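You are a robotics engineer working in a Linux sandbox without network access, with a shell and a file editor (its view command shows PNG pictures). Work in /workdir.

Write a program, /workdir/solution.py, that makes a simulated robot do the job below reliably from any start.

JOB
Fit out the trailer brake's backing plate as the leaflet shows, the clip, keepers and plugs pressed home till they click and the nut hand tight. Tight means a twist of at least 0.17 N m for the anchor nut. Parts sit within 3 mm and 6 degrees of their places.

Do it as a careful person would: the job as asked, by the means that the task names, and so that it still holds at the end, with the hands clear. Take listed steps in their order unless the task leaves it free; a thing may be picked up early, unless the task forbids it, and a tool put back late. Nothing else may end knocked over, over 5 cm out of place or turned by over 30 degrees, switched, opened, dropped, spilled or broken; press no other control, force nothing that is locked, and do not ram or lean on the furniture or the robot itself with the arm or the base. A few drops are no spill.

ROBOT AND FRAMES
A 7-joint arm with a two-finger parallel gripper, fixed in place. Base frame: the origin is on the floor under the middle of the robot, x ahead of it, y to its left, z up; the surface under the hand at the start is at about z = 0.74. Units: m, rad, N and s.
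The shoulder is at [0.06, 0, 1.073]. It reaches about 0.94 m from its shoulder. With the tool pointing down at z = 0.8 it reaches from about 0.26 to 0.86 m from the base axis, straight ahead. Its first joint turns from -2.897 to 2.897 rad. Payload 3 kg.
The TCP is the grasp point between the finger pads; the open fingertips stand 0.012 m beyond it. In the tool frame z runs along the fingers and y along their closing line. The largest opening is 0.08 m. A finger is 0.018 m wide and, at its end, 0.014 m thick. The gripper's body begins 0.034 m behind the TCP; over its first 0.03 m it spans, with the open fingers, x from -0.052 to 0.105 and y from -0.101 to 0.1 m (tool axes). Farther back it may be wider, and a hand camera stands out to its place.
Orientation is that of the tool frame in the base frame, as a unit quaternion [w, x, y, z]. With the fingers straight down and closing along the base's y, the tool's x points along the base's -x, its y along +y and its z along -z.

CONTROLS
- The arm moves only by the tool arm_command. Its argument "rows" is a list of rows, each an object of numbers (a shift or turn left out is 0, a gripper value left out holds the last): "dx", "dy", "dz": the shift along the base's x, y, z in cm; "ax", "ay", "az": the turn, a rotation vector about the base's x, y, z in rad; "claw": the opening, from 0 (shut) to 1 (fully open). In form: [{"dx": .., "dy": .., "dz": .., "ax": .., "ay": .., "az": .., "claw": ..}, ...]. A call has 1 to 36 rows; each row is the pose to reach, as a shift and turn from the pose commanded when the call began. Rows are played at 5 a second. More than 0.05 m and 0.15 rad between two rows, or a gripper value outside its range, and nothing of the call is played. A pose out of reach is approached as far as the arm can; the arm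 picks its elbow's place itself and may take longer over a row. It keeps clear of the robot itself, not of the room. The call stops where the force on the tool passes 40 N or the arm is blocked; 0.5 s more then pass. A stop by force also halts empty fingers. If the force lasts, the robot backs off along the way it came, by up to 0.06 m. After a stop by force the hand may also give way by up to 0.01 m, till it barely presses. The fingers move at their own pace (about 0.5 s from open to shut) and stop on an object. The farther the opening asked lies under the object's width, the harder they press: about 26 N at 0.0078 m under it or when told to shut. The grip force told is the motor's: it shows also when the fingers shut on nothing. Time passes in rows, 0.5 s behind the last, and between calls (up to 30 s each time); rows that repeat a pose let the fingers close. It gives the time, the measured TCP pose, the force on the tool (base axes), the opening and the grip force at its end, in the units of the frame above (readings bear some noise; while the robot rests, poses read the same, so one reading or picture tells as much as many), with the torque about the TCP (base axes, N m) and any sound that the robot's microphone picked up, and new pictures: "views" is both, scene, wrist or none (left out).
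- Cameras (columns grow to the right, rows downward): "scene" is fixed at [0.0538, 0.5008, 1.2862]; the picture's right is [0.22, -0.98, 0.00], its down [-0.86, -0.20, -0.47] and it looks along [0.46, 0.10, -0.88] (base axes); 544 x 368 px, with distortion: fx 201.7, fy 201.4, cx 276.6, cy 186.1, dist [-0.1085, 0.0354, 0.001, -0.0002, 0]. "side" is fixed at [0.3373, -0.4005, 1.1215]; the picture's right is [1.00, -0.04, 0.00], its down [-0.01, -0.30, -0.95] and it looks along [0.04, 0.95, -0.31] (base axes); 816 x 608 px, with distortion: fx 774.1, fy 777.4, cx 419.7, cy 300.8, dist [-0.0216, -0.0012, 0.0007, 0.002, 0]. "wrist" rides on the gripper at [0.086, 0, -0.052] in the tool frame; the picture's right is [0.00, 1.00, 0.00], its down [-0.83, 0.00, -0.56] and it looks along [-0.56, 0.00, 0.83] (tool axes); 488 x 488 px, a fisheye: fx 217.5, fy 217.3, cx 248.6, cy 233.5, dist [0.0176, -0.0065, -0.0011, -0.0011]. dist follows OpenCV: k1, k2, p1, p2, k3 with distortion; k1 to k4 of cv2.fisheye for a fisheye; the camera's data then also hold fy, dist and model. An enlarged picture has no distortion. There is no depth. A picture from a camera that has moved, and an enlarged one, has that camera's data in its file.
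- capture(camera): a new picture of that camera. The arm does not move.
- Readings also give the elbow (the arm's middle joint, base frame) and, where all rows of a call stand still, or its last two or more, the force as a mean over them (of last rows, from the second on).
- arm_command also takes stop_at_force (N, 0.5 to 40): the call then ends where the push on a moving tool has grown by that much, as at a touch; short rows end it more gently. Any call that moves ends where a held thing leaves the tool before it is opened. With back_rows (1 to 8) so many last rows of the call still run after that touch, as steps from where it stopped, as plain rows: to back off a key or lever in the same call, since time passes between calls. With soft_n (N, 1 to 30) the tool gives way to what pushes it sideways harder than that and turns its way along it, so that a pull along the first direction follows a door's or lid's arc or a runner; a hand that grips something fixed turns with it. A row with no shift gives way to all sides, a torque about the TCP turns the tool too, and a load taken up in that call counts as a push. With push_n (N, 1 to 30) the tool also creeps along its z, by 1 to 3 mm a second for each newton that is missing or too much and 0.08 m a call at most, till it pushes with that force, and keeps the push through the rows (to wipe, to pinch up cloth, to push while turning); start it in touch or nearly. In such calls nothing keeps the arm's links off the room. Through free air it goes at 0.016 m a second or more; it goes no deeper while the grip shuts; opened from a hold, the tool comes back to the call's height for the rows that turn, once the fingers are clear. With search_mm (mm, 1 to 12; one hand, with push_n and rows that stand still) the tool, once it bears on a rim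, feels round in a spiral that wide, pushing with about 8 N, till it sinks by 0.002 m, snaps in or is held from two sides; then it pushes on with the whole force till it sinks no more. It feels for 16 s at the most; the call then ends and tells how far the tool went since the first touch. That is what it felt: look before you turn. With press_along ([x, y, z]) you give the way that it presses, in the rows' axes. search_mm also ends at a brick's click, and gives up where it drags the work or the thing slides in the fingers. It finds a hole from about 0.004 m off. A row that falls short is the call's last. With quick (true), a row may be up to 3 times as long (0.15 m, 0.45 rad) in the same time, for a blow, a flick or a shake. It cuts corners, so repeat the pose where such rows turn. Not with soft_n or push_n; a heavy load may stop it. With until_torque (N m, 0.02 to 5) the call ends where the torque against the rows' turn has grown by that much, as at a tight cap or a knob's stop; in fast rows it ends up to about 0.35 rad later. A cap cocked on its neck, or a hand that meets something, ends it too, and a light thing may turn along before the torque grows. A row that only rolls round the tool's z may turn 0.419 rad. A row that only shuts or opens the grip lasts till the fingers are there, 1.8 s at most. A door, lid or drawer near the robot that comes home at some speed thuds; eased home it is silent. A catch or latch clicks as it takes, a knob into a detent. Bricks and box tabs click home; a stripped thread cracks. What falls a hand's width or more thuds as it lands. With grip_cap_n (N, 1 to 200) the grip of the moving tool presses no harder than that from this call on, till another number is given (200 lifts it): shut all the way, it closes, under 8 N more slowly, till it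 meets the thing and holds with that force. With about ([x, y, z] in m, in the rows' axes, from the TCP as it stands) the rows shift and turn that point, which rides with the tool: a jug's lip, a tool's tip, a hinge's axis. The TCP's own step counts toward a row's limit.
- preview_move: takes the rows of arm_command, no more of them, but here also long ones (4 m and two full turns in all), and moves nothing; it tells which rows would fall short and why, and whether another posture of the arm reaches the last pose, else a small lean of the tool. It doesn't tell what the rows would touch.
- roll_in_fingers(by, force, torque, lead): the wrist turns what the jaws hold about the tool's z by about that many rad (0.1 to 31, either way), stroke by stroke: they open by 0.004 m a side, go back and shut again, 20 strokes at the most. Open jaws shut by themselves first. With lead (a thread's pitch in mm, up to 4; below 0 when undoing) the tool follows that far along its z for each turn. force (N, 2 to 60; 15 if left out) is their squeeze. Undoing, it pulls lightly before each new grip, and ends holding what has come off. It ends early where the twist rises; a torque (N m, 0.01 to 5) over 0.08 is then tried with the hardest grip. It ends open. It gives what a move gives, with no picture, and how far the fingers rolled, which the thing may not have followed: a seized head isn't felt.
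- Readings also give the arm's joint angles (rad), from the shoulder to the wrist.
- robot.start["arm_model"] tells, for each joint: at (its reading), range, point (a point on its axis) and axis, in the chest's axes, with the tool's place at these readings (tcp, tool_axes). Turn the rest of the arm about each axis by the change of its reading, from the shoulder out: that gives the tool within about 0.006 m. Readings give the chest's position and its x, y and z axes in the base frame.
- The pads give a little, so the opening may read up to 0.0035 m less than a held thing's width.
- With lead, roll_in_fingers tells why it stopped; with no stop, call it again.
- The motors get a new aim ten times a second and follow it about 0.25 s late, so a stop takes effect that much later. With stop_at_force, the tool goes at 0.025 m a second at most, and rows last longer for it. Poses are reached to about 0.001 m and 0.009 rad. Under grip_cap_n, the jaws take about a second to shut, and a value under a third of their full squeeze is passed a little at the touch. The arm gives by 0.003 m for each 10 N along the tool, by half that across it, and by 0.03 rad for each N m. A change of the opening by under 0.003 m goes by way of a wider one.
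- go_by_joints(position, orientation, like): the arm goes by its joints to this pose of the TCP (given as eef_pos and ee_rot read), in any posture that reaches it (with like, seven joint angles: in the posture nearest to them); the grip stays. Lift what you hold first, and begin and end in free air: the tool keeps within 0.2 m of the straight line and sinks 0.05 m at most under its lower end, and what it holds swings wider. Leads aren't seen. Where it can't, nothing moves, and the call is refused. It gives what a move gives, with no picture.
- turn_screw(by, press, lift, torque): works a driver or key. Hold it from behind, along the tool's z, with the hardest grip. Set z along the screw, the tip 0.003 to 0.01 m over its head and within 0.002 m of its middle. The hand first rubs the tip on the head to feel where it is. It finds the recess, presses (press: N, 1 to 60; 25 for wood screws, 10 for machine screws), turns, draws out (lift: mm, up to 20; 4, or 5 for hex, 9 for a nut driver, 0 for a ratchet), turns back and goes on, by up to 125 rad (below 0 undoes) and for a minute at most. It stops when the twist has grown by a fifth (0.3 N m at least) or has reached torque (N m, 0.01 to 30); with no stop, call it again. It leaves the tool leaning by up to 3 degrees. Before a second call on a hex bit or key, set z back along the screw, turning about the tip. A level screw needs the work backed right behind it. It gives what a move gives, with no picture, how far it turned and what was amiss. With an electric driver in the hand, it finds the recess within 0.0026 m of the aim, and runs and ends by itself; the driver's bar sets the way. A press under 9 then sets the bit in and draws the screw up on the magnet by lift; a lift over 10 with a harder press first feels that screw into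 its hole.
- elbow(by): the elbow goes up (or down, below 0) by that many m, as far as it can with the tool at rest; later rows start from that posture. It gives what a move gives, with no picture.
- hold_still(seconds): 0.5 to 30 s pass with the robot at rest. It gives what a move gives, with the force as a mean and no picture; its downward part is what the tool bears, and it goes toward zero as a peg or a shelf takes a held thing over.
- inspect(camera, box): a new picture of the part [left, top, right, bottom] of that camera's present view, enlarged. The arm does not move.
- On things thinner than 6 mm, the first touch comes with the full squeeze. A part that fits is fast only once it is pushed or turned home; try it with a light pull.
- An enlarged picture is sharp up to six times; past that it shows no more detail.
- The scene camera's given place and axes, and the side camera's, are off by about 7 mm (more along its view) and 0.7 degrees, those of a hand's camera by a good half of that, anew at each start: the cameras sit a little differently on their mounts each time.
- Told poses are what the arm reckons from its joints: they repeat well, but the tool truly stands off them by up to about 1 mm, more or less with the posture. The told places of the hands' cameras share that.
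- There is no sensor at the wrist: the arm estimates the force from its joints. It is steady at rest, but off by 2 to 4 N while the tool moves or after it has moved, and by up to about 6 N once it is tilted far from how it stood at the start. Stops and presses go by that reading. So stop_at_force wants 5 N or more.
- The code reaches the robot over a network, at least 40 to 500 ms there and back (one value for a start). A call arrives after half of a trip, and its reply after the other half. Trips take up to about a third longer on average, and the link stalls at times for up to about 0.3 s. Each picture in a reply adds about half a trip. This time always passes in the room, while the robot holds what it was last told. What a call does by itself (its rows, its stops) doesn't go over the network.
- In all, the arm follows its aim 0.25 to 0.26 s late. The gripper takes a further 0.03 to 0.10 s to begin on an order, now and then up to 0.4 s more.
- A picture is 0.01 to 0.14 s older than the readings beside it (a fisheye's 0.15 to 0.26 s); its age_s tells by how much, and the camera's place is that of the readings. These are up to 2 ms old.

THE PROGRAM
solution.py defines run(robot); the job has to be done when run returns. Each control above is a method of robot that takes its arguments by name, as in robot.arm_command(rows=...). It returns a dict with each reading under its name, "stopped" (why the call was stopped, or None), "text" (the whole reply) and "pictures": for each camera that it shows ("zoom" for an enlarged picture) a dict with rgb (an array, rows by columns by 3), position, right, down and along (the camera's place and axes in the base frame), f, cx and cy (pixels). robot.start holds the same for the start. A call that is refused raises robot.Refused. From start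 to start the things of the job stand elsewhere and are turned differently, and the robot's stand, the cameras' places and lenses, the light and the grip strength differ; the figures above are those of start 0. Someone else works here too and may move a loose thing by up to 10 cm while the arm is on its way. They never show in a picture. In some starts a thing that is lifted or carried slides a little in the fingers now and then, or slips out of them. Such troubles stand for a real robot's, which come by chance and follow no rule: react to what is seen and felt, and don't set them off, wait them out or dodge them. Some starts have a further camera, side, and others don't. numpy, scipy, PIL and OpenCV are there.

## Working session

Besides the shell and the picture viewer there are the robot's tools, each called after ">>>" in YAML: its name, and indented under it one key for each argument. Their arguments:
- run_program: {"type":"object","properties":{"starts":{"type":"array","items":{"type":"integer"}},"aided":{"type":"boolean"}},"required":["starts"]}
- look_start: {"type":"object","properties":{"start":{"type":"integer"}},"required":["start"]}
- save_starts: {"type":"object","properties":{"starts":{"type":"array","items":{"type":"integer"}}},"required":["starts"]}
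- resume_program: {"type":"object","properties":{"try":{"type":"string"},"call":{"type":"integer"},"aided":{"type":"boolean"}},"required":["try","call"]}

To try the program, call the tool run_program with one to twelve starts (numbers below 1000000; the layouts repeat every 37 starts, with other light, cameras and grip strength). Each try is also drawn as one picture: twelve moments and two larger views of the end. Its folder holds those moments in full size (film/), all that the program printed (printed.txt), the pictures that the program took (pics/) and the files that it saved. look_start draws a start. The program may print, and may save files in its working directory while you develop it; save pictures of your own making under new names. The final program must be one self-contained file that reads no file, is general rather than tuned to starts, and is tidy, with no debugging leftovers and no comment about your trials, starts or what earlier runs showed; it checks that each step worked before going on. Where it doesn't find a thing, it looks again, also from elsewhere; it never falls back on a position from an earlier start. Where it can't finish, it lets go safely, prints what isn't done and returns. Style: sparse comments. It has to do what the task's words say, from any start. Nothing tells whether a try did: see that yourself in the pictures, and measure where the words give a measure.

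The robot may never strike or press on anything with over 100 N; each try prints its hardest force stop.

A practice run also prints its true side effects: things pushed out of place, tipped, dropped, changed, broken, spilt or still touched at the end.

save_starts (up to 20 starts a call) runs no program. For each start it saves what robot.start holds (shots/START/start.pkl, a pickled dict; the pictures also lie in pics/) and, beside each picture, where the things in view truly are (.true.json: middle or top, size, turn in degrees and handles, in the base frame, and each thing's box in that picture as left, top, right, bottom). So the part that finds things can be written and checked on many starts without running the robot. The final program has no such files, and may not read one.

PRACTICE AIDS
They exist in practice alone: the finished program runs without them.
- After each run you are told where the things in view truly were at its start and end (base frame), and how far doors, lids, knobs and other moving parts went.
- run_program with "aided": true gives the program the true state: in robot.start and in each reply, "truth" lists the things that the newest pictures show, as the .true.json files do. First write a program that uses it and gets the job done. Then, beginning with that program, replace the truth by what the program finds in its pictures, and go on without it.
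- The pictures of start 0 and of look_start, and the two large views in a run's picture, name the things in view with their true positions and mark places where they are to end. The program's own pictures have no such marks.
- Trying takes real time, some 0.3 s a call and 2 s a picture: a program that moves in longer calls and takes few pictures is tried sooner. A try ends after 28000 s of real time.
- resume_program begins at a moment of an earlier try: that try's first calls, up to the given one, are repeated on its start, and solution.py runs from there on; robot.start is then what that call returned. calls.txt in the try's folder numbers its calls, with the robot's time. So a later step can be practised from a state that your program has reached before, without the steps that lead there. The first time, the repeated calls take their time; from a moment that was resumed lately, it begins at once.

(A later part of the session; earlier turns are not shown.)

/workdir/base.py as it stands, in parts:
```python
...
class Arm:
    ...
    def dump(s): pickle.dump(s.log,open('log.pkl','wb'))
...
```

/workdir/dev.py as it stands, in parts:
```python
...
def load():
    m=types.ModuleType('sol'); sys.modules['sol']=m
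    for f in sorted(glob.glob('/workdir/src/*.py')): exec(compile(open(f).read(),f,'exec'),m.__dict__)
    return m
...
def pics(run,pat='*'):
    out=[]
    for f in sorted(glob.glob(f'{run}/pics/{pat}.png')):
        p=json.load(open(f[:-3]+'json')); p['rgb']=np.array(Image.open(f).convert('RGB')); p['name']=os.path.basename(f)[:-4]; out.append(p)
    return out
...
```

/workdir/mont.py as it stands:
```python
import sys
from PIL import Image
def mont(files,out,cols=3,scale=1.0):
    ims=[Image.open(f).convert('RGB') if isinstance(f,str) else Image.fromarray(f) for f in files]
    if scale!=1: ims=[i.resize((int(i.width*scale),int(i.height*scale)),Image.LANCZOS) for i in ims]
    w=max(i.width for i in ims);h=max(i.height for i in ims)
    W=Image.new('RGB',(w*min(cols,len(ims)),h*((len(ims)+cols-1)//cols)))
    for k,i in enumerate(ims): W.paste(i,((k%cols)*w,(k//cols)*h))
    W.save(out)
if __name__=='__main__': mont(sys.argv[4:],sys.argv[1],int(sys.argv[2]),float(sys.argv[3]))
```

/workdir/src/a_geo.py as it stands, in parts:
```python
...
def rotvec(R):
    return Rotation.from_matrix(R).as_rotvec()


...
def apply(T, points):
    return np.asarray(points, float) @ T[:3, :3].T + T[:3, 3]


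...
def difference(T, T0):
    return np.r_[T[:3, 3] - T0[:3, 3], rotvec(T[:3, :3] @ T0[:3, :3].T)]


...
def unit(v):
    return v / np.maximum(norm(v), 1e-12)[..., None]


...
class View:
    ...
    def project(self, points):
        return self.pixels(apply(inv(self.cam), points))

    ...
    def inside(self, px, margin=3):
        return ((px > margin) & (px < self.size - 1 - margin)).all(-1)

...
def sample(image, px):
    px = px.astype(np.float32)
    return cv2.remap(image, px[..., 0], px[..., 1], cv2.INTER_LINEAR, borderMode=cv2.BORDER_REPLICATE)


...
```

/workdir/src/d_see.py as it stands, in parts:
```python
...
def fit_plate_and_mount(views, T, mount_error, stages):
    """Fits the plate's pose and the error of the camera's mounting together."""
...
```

>>> run_program:
  starts: [0,1,3,4,7,8,10,13,18,19,23,24]

```text
start 0: the program ran to its end; ended at 40 s after 34 calls; force stops 0; side effects: none; picture: runs/009_start0/film.png
truly, at the start (base frame, m): curved magnet lever middle [0.223, 0.65, 0.782], turned -45.0 degrees; short green spring middle [-0.006, 0.66, 0.755], turned 115.0 degrees; round brake magnet middle [0.012, 0.583, 0.759], turned 9.0 degrees; brown lined brake shoe middle [0.113, 0.782, 0.769], turned 50.0 degrees; grey lined brake shoe middle [0.548, 0.292, 0.769], turned -45.0 degrees; star wheel adjuster middle [0.508, 0.125, 0.763], turned 130.0 degrees; spring seat middle [0.518, 0.443, 0.76], turned -45.0 degrees; red hold down spring middle [0.301, 0.233, 0.751], turned 19.0 degrees; spring seat middle [0.552, 0.41, 0.76], turned -45.0 degrees; red hold down spring middle [0.438, 0.337, 0.76], turned 140.0 degrees; wide anchor washer middle [0.354, 0.276, 0.759], turned -45.0 degrees; white magnet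 clip middle [0.071, 0.443, 0.747], turned 149.0 degrees; gold spring keeper middle [0.626, 0.226, 0.754], turned 73.0 degrees; rubber blanking plug middle [0.589, 0.451, 0.751], turned -47.0 degrees; gold spring keeper middle [0.675, 0.492, 0.746], turned 53.0 degrees; rubber blanking plug middle [0.601, 0.167, 0.751], turned 43.0 degrees
truly, at the end (base frame, m): curved magnet lever middle [0.223, 0.65, 0.782], turned -45.0 degrees; short green spring middle [-0.006, 0.66, 0.755], turned 115.0 degrees; round brake magnet middle [0.012, 0.583, 0.759], turned 9.0 degrees; brown lined brake shoe middle [0.113, 0.782, 0.769], turned 50.0 degrees; grey lined brake shoe middle [0.548, 0.292, 0.769], turned -45.0 degrees; star wheel adjuster middle [0.508, 0.125, 0.763], turned 130.0 degrees; spring seat middle [0.518, 0.443, 0.76], turned -45.0 degrees; red hold down spring middle [0.301, 0.233, 0.751], turned 19.0 degrees; spring seat middle [0.552, 0.41, 0.76], turned -45.0 degrees; red hold down spring middle [0.438, 0.337, 0.76], turned 140.0 degrees; wide anchor washer middle [0.354, 0.276, 0.759], turned -45.0 degrees; white magnet clip middle [0.071, 0.443, 0.747], turned 149.0 degrees; gold spring keeper middle [0.626, 0.226, 0.754], turned 73.0 degrees; rubber blanking plug middle [0.589, 0.451, 0.751], turned -47.0 degrees; gold spring keeper middle [0.675, 0.492, 0.746], turned 53.0 degrees; rubber blanking plug middle [0.601, 0.167, 0.751], turned 43.0 degrees

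start 1: the program ran to its end; ended at 36 s after 34 calls; force stops 0; side effects: none; picture: runs/009_start1/film.png
truly, at the start (base frame, m): curved magnet lever middle [0.506, 0.509, 0.782], turned -45.0 degrees; short green spring middle [0.598, 0.577, 0.746], turned -60.0 degrees; round brake magnet middle [0.38, 0.315, 0.759], turned 145.0 degrees; brown lined brake shoe middle [0.33, 0.614, 0.768], turned -16.0 degrees; grey lined brake shoe middle [0.908, 0.111, 0.769], turned 97.0 degrees; star wheel adjuster middle [0.753, -0.043, 0.763], turned -132.0 degrees; spring seat middle [0.801, 0.302, 0.76], turned -45.0 degrees; red hold down spring middle [0.676, 0.107, 0.76], turned -1.0 degrees; spring seat middle [0.834, 0.269, 0.76], turned -45.0 degrees; red hold down spring middle [0.701, 0.142, 0.76], turned -155.0 degrees; wide anchor washer middle [0.636, 0.134, 0.759], turned -45.0 degrees; white magnet clip middle [0.554, 0.165, 0.756], turned -141.0 degrees; gold spring keeper middle [0.839, -0.028, 0.745], turned -18.0 degrees; rubber blanking plug middle [0.521, 0.136, 0.749], turned -107.0 degrees; gold spring keeper middle [0.762, 0.214, 0.754], turned -157.0 degrees; rubber blanking plug middle [0.739, 0.045, 0.758], turned -25.0 degrees
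truly, at the end (base frame, m): curved magnet lever middle [0.506, 0.509, 0.782], turned -45.0 degrees; short green spring middle [0.598, 0.577, 0.746], turned -60.0 degrees; round brake magnet middle [0.38, 0.315, 0.759], turned 145.0 degrees; brown lined brake shoe middle [0.33, 0.614, 0.768], turned -16.0 degrees; grey lined brake shoe middle [0.908, 0.111, 0.769], turned 97.0 degrees; star wheel adjuster middle [0.753, -0.043, 0.763], turned -132.0 degrees; spring seat middle [0.801, 0.302, 0.76], turned -45.0 degrees; red hold down spring middle [0.676, 0.107, 0.76], turned -1.0 degrees; spring seat middle [0.834, 0.269, 0.76], turned -45.0 degrees; red hold down spring middle [0.701, 0.142, 0.76], turned -155.0 degrees; wide anchor washer middle [0.636, 0.134, 0.759], turned -45.0 degrees; white magnet clip middle [0.554, 0.165, 0.756], turned -141.0 degrees; gold spring keeper middle [0.839, -0.028, 0.745], turned -18.0 degrees; rubber blanking plug middle [0.521, 0.136, 0.749], turned -107.0 degrees; gold spring keeper middle [0.762, 0.214, 0.754], turned -157.0 degrees; rubber blanking plug middle [0.739, 0.045, 0.758], turned -25.0 degrees

start 3: the program ran to its end; ended at 36 s after 34 calls; force stops 0; side effects: none; picture: runs/009_start3/film.png
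truly, at the start (base frame, m): curved magnet lever middle [0.4, 0.473, 0.782], turned -45.0 degrees; short green spring middle [0.471, 0.54, 0.755], turned 43.0 degrees; round brake magnet middle [0.24, 0.331, 0.759], turned -152.0 degrees; brown lined brake shoe middle [0.251, 0.615, 0.766], turned -128.0 degrees; grey lined brake shoe middle [0.725, 0.115, 0.769], turned -45.0 degrees; star wheel adjuster middle [0.624, -0.046, 0.763], turned -160.0 degrees; spring seat middle [0.695, 0.267, 0.76], turned -45.0 degrees; red hold down spring middle [0.549, 0.009, 0.76], turned -133.0 degrees; spring seat middle [0.728, 0.233, 0.76], turned -45.0 degrees; red hold down spring middle [0.576, 0.486, 0.751], turned -63.0 degrees; wide anchor washer middle [0.53, 0.099, 0.759], turned -45.0 degrees; white magnet clip middle [0.169, 0.354, 0.747], turned -20.0 degrees; gold spring keeper middle [0.473, 0.083, 0.754], turned -147.0 degrees; rubber blanking plug middle [0.684, 0.363, 0.749], turned -175.0 degrees; gold spring keeper middle [0.778, 0.004, 0.746], turned 173.0 degrees; rubber blanking plug middle [0.383, 0.12, 0.749], turned -13.0 degrees
truly, at the end (base frame, m): curved magnet lever middle [0.4, 0.473, 0.782], turned -45.0 degrees; short green spring middle [0.471, 0.54, 0.755], turned 43.0 degrees; round brake magnet middle [0.24, 0.331, 0.759], turned -152.0 degrees; brown lined brake shoe middle [0.251, 0.615, 0.766], turned -128.0 degrees; grey lined brake shoe middle [0.725, 0.115, 0.769], turned -45.0 degrees; star wheel adjuster middle [0.624, -0.046, 0.763], turned -160.0 degrees; spring seat middle [0.695, 0.267, 0.76], turned -45.0 degrees; red hold down spring middle [0.549, 0.009, 0.76], turned -133.0 degrees; spring seat middle [0.728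, 0.233, 0.76], turned -45.0 degrees; red hold down spring middle [0.576, 0.486, 0.751], turned -63.0 degrees; wide anchor washer middle [0.53, 0.099, 0.759], turned -45.0 degrees; white magnet clip middle [0.169, 0.354, 0.747], turned -20.0 degrees; gold spring keeper middle [0.473, 0.083, 0.754], turned -147.0 degrees; rubber blanking plug middle [0.684, 0.363, 0.749], turned -175.0 degrees; gold spring keeper middle [0.778, 0.004, 0.746], turned 173.0 degrees; rubber blanking plug middle [0.383, 0.12, 0.749], turned -13.0 degrees

start 4: the program ran to its end; ended at 39 s after 34 calls; force stops 0; side effects: none; picture: runs/009_start4/film.png
truly, at the start (base frame, m): curved magnet lever middle [0.435, 0.367, 0.782], turned -45.0 degrees; short green spring middle [0.417, 0.051, 0.751], turned -131.0 degrees; round brake magnet middle [0.247, 0.288, 0.759], turned -30.0 degrees; brown lined brake shoe middle [0.344, 0.518, 0.769], turned -76.0 degrees; grey lined brake shoe middle [0.76, 0.009, 0.769], turned -45.0 degrees; star wheel adjuster middle [0.688, -0.189, 0.763], turned 9.0 degrees; spring seat middle [0.73, 0.161, 0.76], turned -45.0 degrees; red hold down spring middle [0.488, -0.047, 0.751], turned 131.0 degrees; spring seat middle [0.764, 0.127, 0.76], turned -45.0 degrees; red hold down spring middle [0.391, 0.098, 0.76], turned -25.0 degrees; wide anchor washer middle [0.566, -0.007, 0.759], turned -45.0 degrees; white magnet clip middle [0.363, 0.144, 0.756], turned 126.0 degrees; gold spring keeper middle [0.627, 0.061, 0.754], turned -72.0 degrees; rubber blanking plug middle [0.484, 0.023, 0.758], turned -117.0 degrees; gold spring keeper middle [0.853, -0.015, 0.754], turned 96.0 degrees; rubber blanking plug middle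 [0.548, -0.103, 0.751], turned -46.0 degrees
truly, at the end (base frame, m): curved magnet lever middle [0.435, 0.367, 0.782], turned -45.0 degrees; short green spring middle [0.417, 0.051, 0.751], turned -131.0 degrees; round brake magnet middle [0.247, 0.288, 0.759], turned -30.0 degrees; brown lined brake shoe middle [0.344, 0.518, 0.769], turned -76.0 degrees; grey lined brake shoe middle [0.76, 0.009, 0.769], turned -45.0 degrees; star wheel adjuster middle [0.688, -0.189, 0.763], turned 9.0 degrees; spring seat middle [0.73, 0.161, 0.76], turned -45.0 degrees; red hold down spring middle [0.488, -0.047, 0.751], turned 131.0 degrees; spring seat middle [0.764, 0.127, 0.76], turned -45.0 degrees; red hold down spring middle [0.391, 0.098, 0.76], turned -25.0 degrees; wide anchor washer middle [0.566, -0.007, 0.759], turned -45.0 degrees; white magnet clip middle [0.363, 0.144, 0.756], turned 126.0 degrees; gold spring keeper middle [0.627, 0.061, 0.754], turned -72.0 degrees; rubber blanking plug middle [0.484, 0.023, 0.758], turned -117.0 degrees; gold spring keeper middle [0.853, -0.015, 0.754], turned 96.0 degrees; rubber blanking plug middle [0.548, -0.103, 0.751], turned -46.0 degrees

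start 7: the program ran to its end; ended at 48 s after 34 calls; force stops 0; side effects: none; picture: runs/009_start7/film.png
truly, at the start (base frame, m): curved magnet lever middle [0.364, 0.65, 0.782], turned -45.0 degrees; short green spring middle [0.37, 0.346, 0.755], turned -107.0 degrees; round brake magnet middle [0.12, 0.558, 0.756], turned 54.0 degrees; brown lined brake shoe middle [0.254, 0.746, 0.769], turned -41.0 degrees; grey lined brake shoe middle [0.69, 0.292, 0.769], turned -45.0 degrees; star wheel adjuster middle [0.576, 0.173, 0.767], turned -45.0 degrees; spring seat middle [0.66, 0.443, 0.76], turned -45.0 degrees; red hold down spring middle [0.528, 0.124, 0.751], turned -82.0 degrees; spring seat middle [0.693, 0.41, 0.76], turned -45.0 degrees; red hold down spring middle [0.778, 0.257, 0.76], turned 21.0 degrees; wide anchor washer middle [0.495, 0.276, 0.759], turned -45.0 degrees; white magnet clip middle [0.148, 0.64, 0.756], turned 14.0 degrees; gold spring keeper middle [0.614, 0.354, 0.754], turned -83.0 degrees; rubber blanking plug middle [0.575, 0.086, 0.751], turned 130.0 degrees; gold spring keeper middle [0.723, 0.182, 0.754], turned -153.0 degrees; rubber blanking plug middle [0.441, 0.204, 0.749], turned 147.0 degrees
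truly, at the end (base frame, m): curved magnet lever middle [0.364, 0.65, 0.782], turned -45.0 degrees; short green spring middle [0.37, 0.346, 0.755], turned -107.0 degrees; round brake magnet middle [0.12, 0.558, 0.756], turned 54.0 degrees; brown lined brake shoe middle [0.254, 0.746, 0.769], turned -41.0 degrees; grey lined brake shoe middle [0.69, 0.292, 0.769], turned -45.0 degrees; star wheel adjuster middle [0.576, 0.173, 0.767], turned -45.0 degrees; spring seat middle [0.66, 0.443, 0.76], turned -45.0 degrees; red hold down spring middle [0.528, 0.124, 0.751], turned -82.0 degrees; spring seat middle [0.693, 0.41, 0.76], turned -45.0 degrees; red hold down spring middle [0.778, 0.257, 0.76], turned 21.0 degrees; wide anchor washer middle [0.495, 0.276, 0.759], turned -45.0 degrees; white magnet clip middle [0.148, 0.64, 0.756], turned 14.0 degrees; gold spring keeper middle [0.614, 0.354, 0.754], turned -83.0 degrees; rubber blanking plug middle [0.575, 0.086, 0.751], turned 130.0 degrees; gold spring keeper middle [0.723, 0.182, 0.754], turned -153.0 degrees; rubber blanking plug middle [0.441, 0.204, 0.749], turned 147.0 degrees

start 8: the program ran to its end; ended at 35 s after 34 calls; force stops 0; side effects: none; picture: runs/009_start8/film.png
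truly, at the start (base frame, m): curved magnet lever middle [0.435, 0.509, 0.782], turned -45.0 degrees; short green spring middle [0.322, 0.26, 0.746], turned -98.0 degrees; round brake magnet middle [0.269, 0.385, 0.759], turned -49.0 degrees; brown lined brake shoe middle [0.274, 0.644, 0.769], turned 143.0 degrees; grey lined brake shoe middle [0.846, 0.124, 0.769], turned 123.0 degrees; star wheel adjuster middle [0.647, 0.031, 0.767], turned -45.0 degrees; spring seat middle [0.73, 0.302, 0.76], turned -45.0 degrees; red hold down spring middle [0.842, 0.282, 0.748], turned -47.0 degrees; spring seat middle [0.764, 0.269, 0.76], turned -45.0 degrees; red hold down spring middle [0.689, 0.276, 0.76], turned 136.0 degrees; wide anchor washer middle [0.566, 0.134, 0.759], turned -45.0 degrees; white magnet clip middle [0.401, 0.208, 0.751], turned -27.0 degrees; gold spring keeper middle [0.613, 0.001, 0.751], turned -49.0 degrees; rubber blanking plug middle [0.457, 0.186, 0.758], turned 3.0 degrees; gold spring keeper middle [0.704, -0.04, 0.754], turned 73.0 degrees; rubber blanking plug middle [0.495, 0.098, 0.749], turned 147.0 degrees
truly, at the end (base frame, m): curved magnet lever middle [0.435, 0.509, 0.782], turned -45.0 degrees; short green spring middle [0.322, 0.26, 0.746], turned -98.0 degrees; round brake magnet middle [0.269, 0.385, 0.759], turned -49.0 degrees; brown lined brake shoe middle [0.274, 0.644, 0.769], turned 143.0 degrees; grey lined brake shoe middle [0.846, 0.124, 0.769], turned 123.0 degrees; star wheel adjuster middle [0.647, 0.031, 0.767], turned -45.0 degrees; spring seat middle [0.73, 0.302, 0.76], turned -45.0 degrees; red hold down spring middle [0.842, 0.282, 0.748], turned -47.0 degrees; spring seat middle [0.764, 0.269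, 0.76], turned -45.0 degrees; red hold down spring middle [0.689, 0.276, 0.76], turned 136.0 degrees; wide anchor washer middle [0.566, 0.134, 0.759], turned -45.0 degrees; white magnet clip middle [0.401, 0.208, 0.751], turned -27.0 degrees; gold spring keeper middle [0.613, 0.001, 0.751], turned -49.0 degrees; rubber blanking plug middle [0.457, 0.186, 0.758], turned 3.0 degrees; gold spring keeper middle [0.704, -0.04, 0.754], turned 73.0 degrees; rubber blanking plug middle [0.495, 0.098, 0.749], turned 147.0 degrees

start 10: the program ran to its end; ended at 40 s after 34 calls; force stops 0; side effects: none; picture: runs/009_start10/film.png
truly, at the start (base frame, m): curved magnet lever middle [0.471, 0.473, 0.782], turned -45.0 degrees; short green spring middle [0.276, 0.419, 0.755], turned -53.0 degrees; round brake magnet middle [0.333, 0.656, 0.756], turned 154.0 degrees; brown lined brake shoe middle [0.384, 0.541, 0.769], turned -45.0 degrees; grey lined brake shoe middle [0.863, 0.1, 0.769], turned -27.0 degrees; star wheel adjuster middle [0.592, 0.008, 0.754], turned -55.0 degrees; spring seat middle [0.766, 0.267, 0.76], turned -45.0 degrees; red hold down spring middle [0.836, 0.281, 0.751], turned 121.0 degrees; spring seat middle [0.799, 0.233, 0.76], turned -45.0 degrees; red hold down spring middle [0.715, 0.402, 0.751], turned 148.0 degrees; wide anchor washer middle [0.601, 0.099, 0.759], turned -45.0 degrees; white magnet clip middle [0.245, 0.381, 0.756], turned 52.0 degrees; gold spring keeper middle [0.379, 0.2, 0.745], turned -56.0 degrees; rubber blanking plug middle [0.713, -0.081, 0.758], turned 83.0 degrees; gold spring keeper middle [0.711, 0.001, 0.754], turned 115.0 degrees; rubber blanking plug middle [0.721, 0.147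, 0.758], turned 48.0 degrees
truly, at the end (base frame, m): curved magnet lever middle [0.471, 0.473, 0.782], turned -45.0 degrees; short green spring middle [0.276, 0.419, 0.755], turned -53.0 degrees; round brake magnet middle [0.333, 0.656, 0.756], turned 154.0 degrees; brown lined brake shoe middle [0.384, 0.541, 0.769], turned -45.0 degrees; grey lined brake shoe middle [0.863, 0.1, 0.769], turned -27.0 degrees; star wheel adjuster middle [0.592, 0.008, 0.754], turned -55.0 degrees; spring seat middle [0.766, 0.267, 0.76], turned -45.0 degrees; red hold down spring middle [0.836, 0.281, 0.751], turned 121.0 degrees; spring seat middle [0.799, 0.233, 0.76], turned -45.0 degrees; red hold down spring middle [0.715, 0.402, 0.751], turned 148.0 degrees; wide anchor washer middle [0.601, 0.099, 0.759], turned -45.0 degrees; white magnet clip middle [0.245, 0.381, 0.756], turned 52.0 degrees; gold spring keeper middle [0.379, 0.2, 0.745], turned -56.0 degrees; rubber blanking plug middle [0.713, -0.081, 0.758], turned 83.0 degrees; gold spring keeper middle [0.711, 0.001, 0.754], turned 115.0 degrees; rubber blanking plug middle [0.721, 0.147, 0.758], turned 48.0 degrees

start 13: the program ran to its end; ended at 36 s after 34 calls; force stops 0; side effects: none; picture: runs/009_start13/film.png
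truly, at the start (base frame, m): curved magnet lever middle [0.506, 0.509, 0.782], turned -45.0 degrees; short green spring middle [0.423, 0.273, 0.755], turned 40.0 degrees; round brake magnet middle [0.402, 0.407, 0.759], turned -64.0 degrees; brown lined brake shoe middle [0.419, 0.577, 0.769], turned -45.0 degrees; grey lined brake shoe middle [0.946, 0.196, 0.766], turned 150.0 degrees; star wheel adjuster middle [0.764, 0.042, 0.763], turned -101.0 degrees; spring seat middle [0.801, 0.302, 0.76], turned -45.0 degrees; red hold down spring middle [0.804, 0.39, 0.751], turned -172.0 degrees; spring seat middle [0.834, 0.269, 0.76], turned -45.0 degrees; red hold down spring middle [0.647, 0.083, 0.76], turned -143.0 degrees; wide anchor washer middle [0.636, 0.134, 0.759], turned -45.0 degrees; white magnet clip middle [0.391, 0.665, 0.756], turned 151.0 degrees; gold spring keeper middle [0.829, 0.075, 0.754], turned 18.0 degrees; rubber blanking plug middle [0.73, 0.226, 0.758], turned 123.0 degrees; gold spring keeper middle [0.676, 0.165, 0.754], turned 84.0 degrees; rubber blanking plug middle [0.688, 0.115, 0.758], turned -22.0 degrees
truly, at the end (base frame, m): curved magnet lever middle [0.506, 0.509, 0.782], turned -45.0 degrees; short green spring middle [0.423, 0.273, 0.755], turned 40.0 degrees; round brake magnet middle [0.402, 0.407, 0.759], turned -64.0 degrees; brown lined brake shoe middle [0.419, 0.577, 0.769], turned -45.0 degrees; grey lined brake shoe middle [0.946, 0.196, 0.766], turned 150.0 degrees; star wheel adjuster middle [0.764, 0.042, 0.763], turned -101.0 degrees; spring seat middle [0.801, 0.302, 0.76], turned -45.0 degrees; red hold down spring middle [0.804, 0.39, 0.751], turned -172.0 degrees; spring seat middle [0.834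, 0.269, 0.76], turned -45.0 degrees; red hold down spring middle [0.647, 0.083, 0.76], turned -143.0 degrees; wide anchor washer middle [0.636, 0.134, 0.759], turned -45.0 degrees; white magnet clip middle [0.391, 0.665, 0.756], turned 151.0 degrees; gold spring keeper middle [0.829, 0.075, 0.754], turned 18.0 degrees; rubber blanking plug middle [0.73, 0.226, 0.758], turned 123.0 degrees; gold spring keeper middle [0.676, 0.165, 0.754], turned 84.0 degrees; rubber blanking plug middle [0.688, 0.115, 0.758], turned -22.0 degrees

start 18: the program ran to its end; ended at 38 s after 34 calls; force stops 0; side effects: none; picture: runs/009_start18/film.png
truly, at the start (base frame, m): curved magnet lever middle [0.506, 0.367, 0.782], turned -45.0 degrees; short green spring middle [0.332, 0.509, 0.75], turned -108.0 degrees; round brake magnet middle [0.399, 0.269, 0.759], turned 115.0 degrees; brown lined brake shoe middle [0.379, 0.428, 0.769], turned -45.0 degrees; grey lined brake shoe middle [0.831, 0.009, 0.769], turned -45.0 degrees; star wheel adjuster middle [0.75, -0.165, 0.763], turned 130.0 degrees; spring seat middle [0.801, 0.161, 0.76], turned -45.0 degrees; red hold down spring middle [0.779, 0.081, 0.76], turned -73.0 degrees; spring seat middle [0.834, 0.127, 0.76], turned -45.0 degrees; red hold down spring middle [0.659, -0.103, 0.76], turned -147.0 degrees; wide anchor washer middle [0.636, -0.007, 0.759], turned -45.0 degrees; white magnet clip middle [0.39, 0.123, 0.747], turned -22.0 degrees; gold spring keeper middle [0.812, -0.137, 0.754], turned -160.0 degrees; rubber blanking plug middle [0.684, -0.025, 0.758], turned -47.0 degrees; gold spring keeper middle [0.947, -0.013, 0.754], turned 68.0 degrees; rubber blanking plug middle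 [0.567, -0.047, 0.749], turned 92.0 degrees
truly, at the end (base frame, m): curved magnet lever middle [0.506, 0.367, 0.782], turned -45.0 degrees; round brake magnet middle [0.399, 0.269, 0.759], turned 115.0 degrees; brown lined brake shoe middle [0.379, 0.428, 0.769], turned -45.0 degrees; grey lined brake shoe middle [0.831, 0.009, 0.769], turned -45.0 degrees; star wheel adjuster middle [0.75, -0.165, 0.763], turned 130.0 degrees; spring seat middle [0.801, 0.161, 0.76], turned -45.0 degrees; red hold down spring middle [0.779, 0.081, 0.76], turned -73.0 degrees; spring seat middle [0.834, 0.127, 0.76], turned -45.0 degrees; red hold down spring middle [0.659, -0.103, 0.76], turned -147.0 degrees; wide anchor washer middle [0.636, -0.007, 0.759], turned -45.0 degrees; white magnet clip middle [0.39, 0.123, 0.747], turned -22.0 degrees; gold spring keeper middle [0.812, -0.137, 0.754], turned -160.0 degrees; rubber blanking plug middle [0.684, -0.025, 0.758], turned -47.0 degrees; gold spring keeper middle [0.947, -0.013, 0.754], turned 68.0 degrees; rubber blanking plug middle [0.567, -0.047, 0.749], turned 92.0 degrees; anchor nut middle [0.433, 0.098, 0.746], turned 82.0 degrees

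start 19: the program crashed; ended at 3 s after 2 calls; force stops 0; side effects: none; picture: runs/009_start19/film.png
truly, at the start (base frame, m): curved magnet lever middle [0.449, 0.383, 0.774], turned -31.0 degrees; short green spring middle [0.253, 0.21, 0.751], turned -44.0 degrees; round brake magnet middle [0.375, 0.089, 0.756], turned -73.0 degrees; brown lined brake shoe middle [0.248, 0.416, 0.769], turned 126.0 degrees; grey lined brake shoe middle [0.796, -0.026, 0.769], turned -45.0 degrees; star wheel adjuster middle [0.648, -0.132, 0.763], turned -121.0 degrees; spring seat middle [0.766, 0.125, 0.76], turned -45.0 degrees; red hold down spring middle [0.738, 0.249, 0.751], turned -78.0 degrees; spring seat middle [0.799, 0.092, 0.76], turned -45.0 degrees; red hold down spring middle [0.835, 0.144, 0.751], turned -135.0 degrees; wide anchor washer middle [0.601, -0.042, 0.759], turned -45.0 degrees; white magnet clip middle [0.296, 0.295, 0.756], turned -49.0 degrees; gold spring keeper middle [0.543, -0.077, 0.75], turned -131.0 degrees; rubber blanking plug middle [0.885, 0.112, 0.749], turned 53.0 degrees; gold spring keeper middle [0.849, -0.137, 0.746], turned -68.0 degrees; rubber blanking plug middle [0.725, 0.022, 0.758], turned -98.0 degrees
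truly, at the end (base frame, m): curved magnet lever middle [0.449, 0.383, 0.774], turned -31.0 degrees; short green spring middle [0.253, 0.21, 0.751], turned -44.0 degrees; round brake magnet middle [0.375, 0.089, 0.756], turned -73.0 degrees; brown lined brake shoe middle [0.248, 0.416, 0.769], turned 126.0 degrees; grey lined brake shoe middle [0.796, -0.026, 0.769], turned -45.0 degrees; star wheel adjuster middle [0.648, -0.132, 0.763], turned -121.0 degrees; spring seat middle [0.766, 0.125, 0.76], turned -45.0 degrees; red hold down spring middle [0.738, 0.249, 0.751], turned -78.0 degrees; spring seat middle [0.799, 0.092, 0.76], turned -45.0 degrees; red hold down spring middle [0.835, 0.144, 0.751], turned -135.0 degrees; wide anchor washer middle [0.601, -0.042, 0.759], turned -45.0 degrees; white magnet clip middle [0.296, 0.295, 0.756], turned -49.0 degrees; gold spring keeper middle [0.543, -0.077, 0.75], turned -131.0 degrees; rubber blanking plug middle [0.885, 0.112, 0.749], turned 53.0 degrees; gold spring keeper middle [0.849, -0.137, 0.746], turned -68.0 degrees; rubber blanking plug middle [0.725, 0.022, 0.758], turned -98.0 degrees
Traceback (most recent call last):
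  File "solution.py", line 10, in run
    c,up=blue_centre(v,0.758); P=pose([c[0],c[1],0.7607],rot((up-np.pi/2)*Z)); print(c,np.degrees(up),file=L)
    ^^^^
TypeError: cannot unpack non-iterable NoneType object

start 23: the program ran to its end; ended at 41 s after 34 calls; force stops 0; side effects: none; picture: runs/009_start23/film.png
truly, at the start (base frame, m): curved magnet lever middle [0.471, 0.544, 0.782], turned -45.0 degrees; short green spring middle [0.311, 0.658, 0.755], turned -106.0 degrees; round brake magnet middle [0.291, 0.442, 0.759], turned -80.0 degrees; brown lined brake shoe middle [0.384, 0.612, 0.769], turned -45.0 degrees; grey lined brake shoe middle [0.796, 0.186, 0.769], turned -45.0 degrees; star wheel adjuster middle [0.936, 0.109, 0.754], turned 43.0 degrees; spring seat middle [0.766, 0.337, 0.76], turned -45.0 degrees; red hold down spring middle [0.765, 0.027, 0.76], turned 137.0 degrees; spring seat middle [0.799, 0.304, 0.76], turned -45.0 degrees; red hold down spring middle [0.497, 0.214, 0.76], turned -2.0 degrees; wide anchor washer middle [0.601, 0.17, 0.759], turned -45.0 degrees; white magnet clip middle [0.42, 0.298, 0.756], turned 145.0 degrees; gold spring keeper middle [0.383, 0.431, 0.754], turned 80.0 degrees; rubber blanking plug middle [0.717, 0.033, 0.758], turned -149.0 degrees; gold spring keeper middle [0.53, 0.127, 0.746], turned -98.0 degrees; rubber blanking plug middle [0.571, 0.1, 0.749], turned 56.0 degrees
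truly, at the end (base frame, m): curved magnet lever middle [0.471, 0.544, 0.782], turned -45.0 degrees; short green spring middle [0.311, 0.658, 0.755], turned -106.0 degrees; round brake magnet middle [0.291, 0.442, 0.759], turned -80.0 degrees; brown lined brake shoe middle [0.384, 0.612, 0.769], turned -45.0 degrees; grey lined brake shoe middle [0.796, 0.186, 0.769], turned -45.0 degrees; star wheel adjuster middle [0.936, 0.109, 0.754], turned 43.0 degrees; spring seat middle [0.766, 0.337, 0.76], turned -45.0 degrees; red hold down spring middle [0.765, 0.027, 0.76], turned 137.0 degrees; spring seat middle [0.799, 0.304, 0.76], turned -45.0 degrees; red hold down spring middle [0.497, 0.214, 0.76], turned -2.0 degrees; wide anchor washer middle [0.601, 0.17, 0.759], turned -45.0 degrees; white magnet clip middle [0.42, 0.298, 0.756], turned 145.0 degrees; gold spring keeper middle [0.383, 0.431, 0.754], turned 80.0 degrees; rubber blanking plug middle [0.717, 0.033, 0.758], turned -149.0 degrees; gold spring keeper middle [0.53, 0.127, 0.746], turned -98.0 degrees; rubber blanking plug middle [0.571, 0.1, 0.749], turned 56.0 degrees

start 24: the program ran to its end; ended at 38 s after 34 calls; force stops 0; side effects: none; picture: runs/009_start24/film.png
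truly, at the start (base frame, m): curved magnet lever middle [0.471, 0.332, 0.782], turned -45.0 degrees; short green spring middle [0.499, -0.057, 0.746], turned 162.0 degrees; round brake magnet middle [0.359, 0.541, 0.756], turned -170.0 degrees; brown lined brake shoe middle [0.384, 0.4, 0.769], turned -45.0 degrees; grey lined brake shoe middle [0.868, -0.045, 0.769], turned -46.0 degrees; star wheel adjuster middle [0.738, -0.213, 0.763], turned 87.0 degrees; spring seat middle [0.766, 0.125, 0.76], turned -45.0 degrees; red hold down spring middle [0.613, -0.166, 0.751], turned -67.0 degrees; spring seat middle [0.799, 0.092, 0.76], turned -45.0 degrees; red hold down spring middle [0.917, 0.128, 0.751], turned -131.0 degrees; wide anchor washer middle [0.601, -0.042, 0.759], turned -45.0 degrees; white magnet clip middle [0.311, 0.157, 0.751], turned 18.0 degrees; gold spring keeper middle [0.666, -0.107, 0.754], turned 133.0 degrees; rubber blanking plug middle [0.359, 0.123, 0.758], turned -30.0 degrees; gold spring keeper middle [0.748, 0.222, 0.746], turned 66.0 degrees; rubber blanking plug middle [0.436, 0.013, 0.749], turned 15.0 degrees
truly, at the end (base frame, m): curved magnet lever middle [0.471, 0.332, 0.782], turned -45.0 degrees; short green spring middle [0.499, -0.057, 0.746], turned 162.0 degrees; round brake magnet middle [0.359, 0.541, 0.756], turned -170.0 degrees; brown lined brake shoe middle [0.384, 0.4, 0.769], turned -45.0 degrees; grey lined brake shoe middle [0.868, -0.045, 0.769], turned -46.0 degrees; star wheel adjuster middle [0.738, -0.213, 0.763], turned 87.0 degrees; spring seat middle [0.766, 0.125, 0.76], turned -45.0 degrees; red hold down spring middle [0.613, -0.166, 0.751], turned -67.0 degrees; spring seat middle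 [0.799, 0.092, 0.76], turned -45.0 degrees; red hold down spring middle [0.917, 0.128, 0.751], turned -131.0 degrees; wide anchor washer middle [0.601, -0.042, 0.759], turned -45.0 degrees; white magnet clip middle [0.311, 0.157, 0.751], turned 18.0 degrees; gold spring keeper middle [0.666, -0.107, 0.754], turned 133.0 degrees; rubber blanking plug middle [0.359, 0.123, 0.758], turned -30.0 degrees; gold spring keeper middle [0.748, 0.222, 0.746], turned 66.0 degrees; rubber blanking plug middle [0.436, 0.013, 0.749], turned 15.0 degrees
```

```bash
cd /workdir && rm -f tmp/*.png && for s in 0 1 3 4 7 8 10 13 18 23 24; do sed -n 8p runs/009_start$s/log.txt; done; grep -c False runs/009_*/log.txt | tr '\n' ' '; python3 - <<'E'
from dev import *
from sol import *
ims=[pics('runs/009_start19','*wrist*')[-1]['rgb']]
for s in (1,3,4,8,10,13,18):
    ims.append(pickle.load(open(f'runs/009_start{s}/log.pkl','rb'))['over'].rgb)
mont(ims,'tmp/a.png',4,1)
E
```

```text
   [320.14 484.75 760.69] [  0.01   0.01 -45.31] [-1.3   2.6   9.58 -0.65  0.94  3.07] [0.69, 0.72, 0.73, 0.78, 0.71, 0.71]
   [605.5  341.98 760.61] [  0.01  -0.01 -44.65] [  1.84  -1.94 -10.6    0.6    2.96  -5.47] [0.71, 0.67, 0.73, 0.72, 0.67, 0.72]
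   [499.11 306.72 760.67] [ -0.    -0.01 -44.96] [-3.11 -0.56 -7.33  2.18  2.28 -2.45] [0.71, 0.66, 0.72, 0.72, 0.68, 0.73]
   [533.02 201.69 763.12] [  0.     0.   -45.35] [-0.28 -3.31 -5.47  0.6  -3.3  -0.51] [0.71, 0.7, 0.76, 0.76, 0.71, 0.75]
   [463.02 483.94 760.18] [  0.01   0.   -45.33] [ 0.58 -2.64  3.14  6.09  1.62  1.91] [0.72, 0.73, 0.73, 0.76, 0.7, 0.72]
   [534.22 341.96 760.56] [  0.     0.   -45.16] [-3.98  2.87  1.97 -0.04 -1.5  -0.39] [0.7, 0.66, 0.72, 0.75, 0.7, 0.71]
   [569.47 308.74 760.81] [  0.     0.   -44.99] [ 1.38 -0.43  4.7   3.07  5.75 -1.13] [0.72, 0.72, 0.76, 0.76, 0.72, 0.75]
   [605.67 341.86 760.55] [  0.01  -0.   -45.45] [ 1.16  1.4  -1.7  -1.98 -8.11 -0.68] [0.71, 0.69, 0.72, 0.76, 0.71, 0.73]
   [604.48 200.89 761.17] [ -0.     0.   -44.88] [-4.18  2.72  4.41  0.17 -0.68  4.43] [0.72, 0.71, 0.73, 0.77, 0.71, 0.72]
   [569.36 378.29 760.94] [ -0.     0.01 -44.91] [-1.08 -4.36  7.08  9.44 -2.92  3.92] [0.71, 0.7, 0.72, 0.76, 0.71, 0.73]
   [568.55 165.53 761.1 ] [  0.    -0.   -45.34] [ 0.69  0.23 -5.01  1.71  1.87 -0.82] [0.71, 0.71, 0.73, 0.77, 0.69, 0.73]
runs/009_start0/log.txt:0 runs/009_start1/log.txt:0 runs/009_start10/log.txt:0 runs/009_start13/log.txt:0 runs/009_start18/log.txt:0 runs/009_start19/log.txt:0 runs/009_start23/log.txt:0 runs/009_start24/log.txt:0 runs/009_start3/log.txt:0 runs/009_start4/log.txt:0 runs/009_start7/log.txt:0 runs/009_start8/log.txt:0 
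```

View /workdir/tmp/a.png

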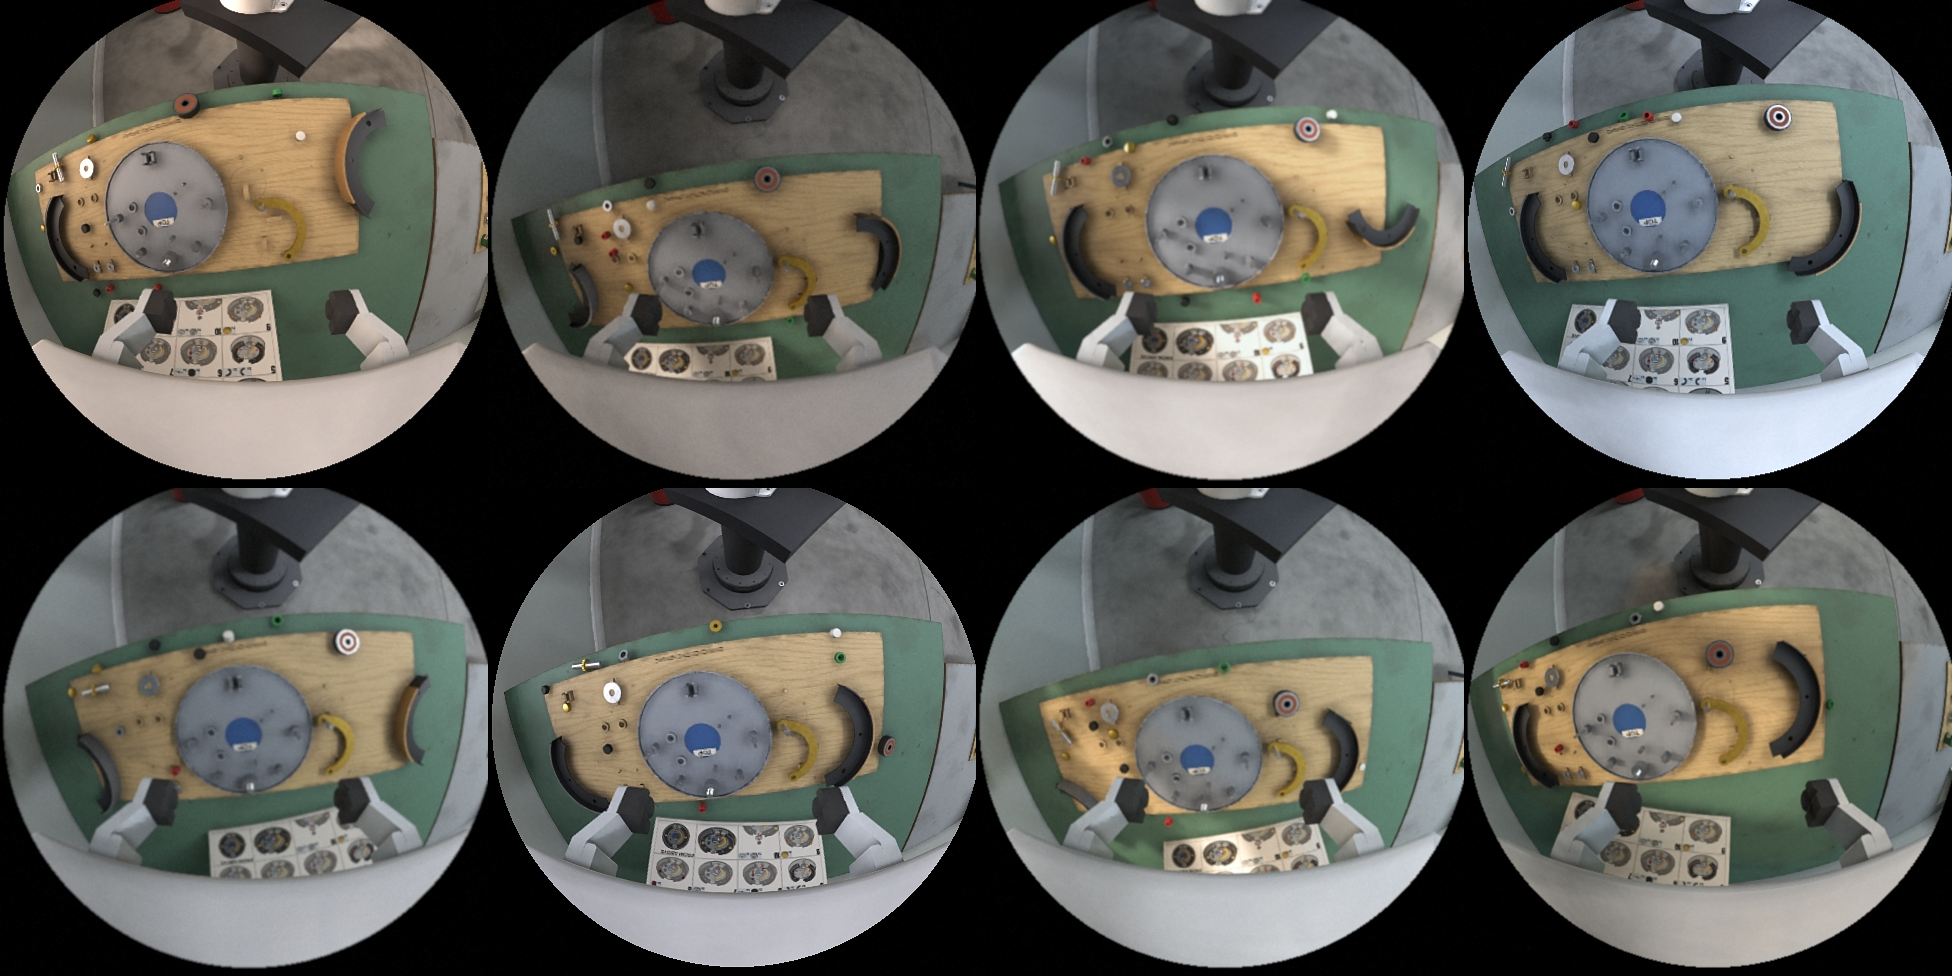

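```bash
cd /workdir && rm -f tmp/*.png
python3 - <<'E'
from dev import *
from sol import *
d=pickle.load(open(f'runs/009_start13/log.pkl','rb'))
mont([v.rgb for v in d['survey'][0::2]+d['survey'][1::2]],'tmp/a.png',5,0.8)
E
```

```text
(no output)
```

View /workdir/tmp/a.png

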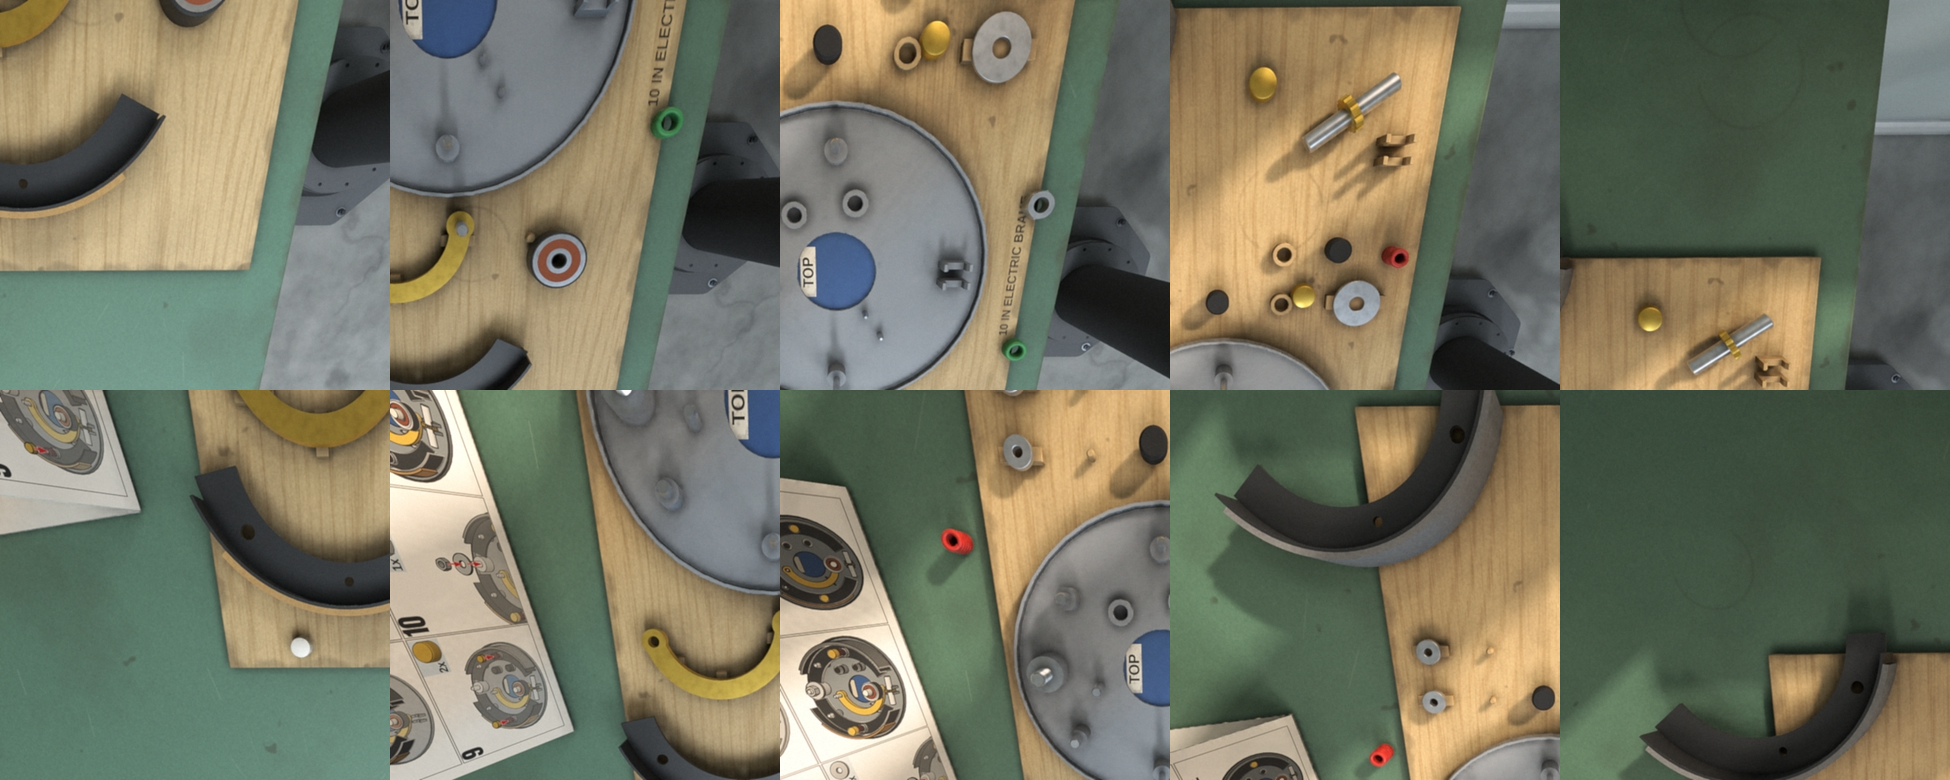

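```bash
cd /workdir && rm -f tmp/*.png && cat > t2.py <<'E'
from dev import *
from sol import *
STARTS=(0,1,3,4,7,8,10,13,18,23,24)
res=0.0005
us=np.arange(-0.42,0.42,res); vs=np.arange(0.17,-0.24,-res)
G=np.stack(np.broadcast_arrays(us[None,:],vs[:,None],BOARD+0.006),-1)
stack=[]
for s in STARTS:
    d=pickle.load(open(f'runs/009_start{s}/log.pkl','rb'))
    T,M=fit_plate_and_mount(d['calib']+d['survey'][2:8],d['P'],d['M'],[(PLATE,r) for r in (3,2,2)])
    print(s,np.round(T[:3,3]*1e3,2),np.round(np.degrees(rotvec(T[:3,:3])),2),np.round(difference(M,np.eye(4))*1e3,2))
    W=apply(T,G); best=np.full(G.shape[:2],-1.0); im=np.zeros(G.shape,np.uint8)
    for v in d['survey']:
        v.cam=v.told@M
        px=v.project(W); q=unit(v.cam[:3,3]-W)[...,2]*v.inside(px)
        m=q>best; im[m]=sample(v.rgb,px)[m]; best=np.maximum(best,q)
    stack.append(im)
    d['P'],d['M']=T,M
    for v in d['survey']+d['fish']+d['calib']: v.cam=v.told@M; v.blurred={}
    pickle.dump(d,open(f'runs/009_start{s}/log2.pkl','wb'))
med=np.median(stack,0).astype(np.uint8).copy()
for u in np.arange(-400,401,50):
    k=int((u*1e-3-us[0])/res); med[::5,k]=(255,255,0); cv2.putText(med,str(u),(k+2,12),0,0.4,(255,255,255))
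for v in np.arange(-200,151,50):
    k=int((vs[0]-v*1e-3)/res); med[k,::5]=(255,255,0); cv2.putText(med,str(v),(2,k-2),0,0.4,(255,255,255))
Image.fromarray(med).save('tmp/a.png')
E
python3 t2.py
```

```text
0 [320.12 484.82 760.44] [ 2.000e-02  1.000e-02 -4.496e+01] [-1.84  2.61  9.8  -0.12  4.32 -1.78]
1 [605.52 341.94 760.65] [ 1.0e-02 -1.0e-02 -4.5e+01] [  2.45  -2.05 -10.71   0.05  -0.43  -0.17]
3 [499.12 306.72 760.7 ] [ 0.000e+00 -1.000e-02 -4.502e+01] [-3.28 -0.82 -7.41  1.23  2.64 -1.32]
4 [533.   201.69 763.12] [ 1.000e-02  0.000e+00 -4.511e+01] [-0.4  -3.19 -5.46  1.04 -1.96 -4.69]
7 [463.03 483.95 760.04] [ 1.000e-02  1.000e-02 -4.497e+01] [-0.23 -2.71  3.24  6.09  5.82 -2.99]
8 [534.21 342.02 760.32] [ 1.0e-02  1.0e-02 -4.5e+01] [-4.37  2.82  2.17  0.22  0.46 -2.2 ]
10 [569.47 308.74 760.83] [ 1.000e-02  0.000e+00 -4.502e+01] [ 1.51 -0.51  4.64  2.69  5.16 -0.68]
13 [605.67 341.92 760.47] [ 2.000e-02 -1.000e-02 -4.515e+01] [ 0.38  1.18 -1.69 -2.53 -4.26 -4.46]
18 [604.46 200.95 760.81] [-1.000e-02  0.000e+00 -4.491e+01] [-4.31  2.79  4.75  1.2  -0.32  5.22]
23 [569.31 378.32 760.71] [-0.000e+00  2.000e-02 -4.505e+01] [-0.76 -4.35  7.27  9.96 -4.57  5.93]
24 [568.53 165.53 761.1 ] [  0.    -0.   -45.06] [ 0.38  0.15 -5.04  1.43  3.95 -5.05]
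```

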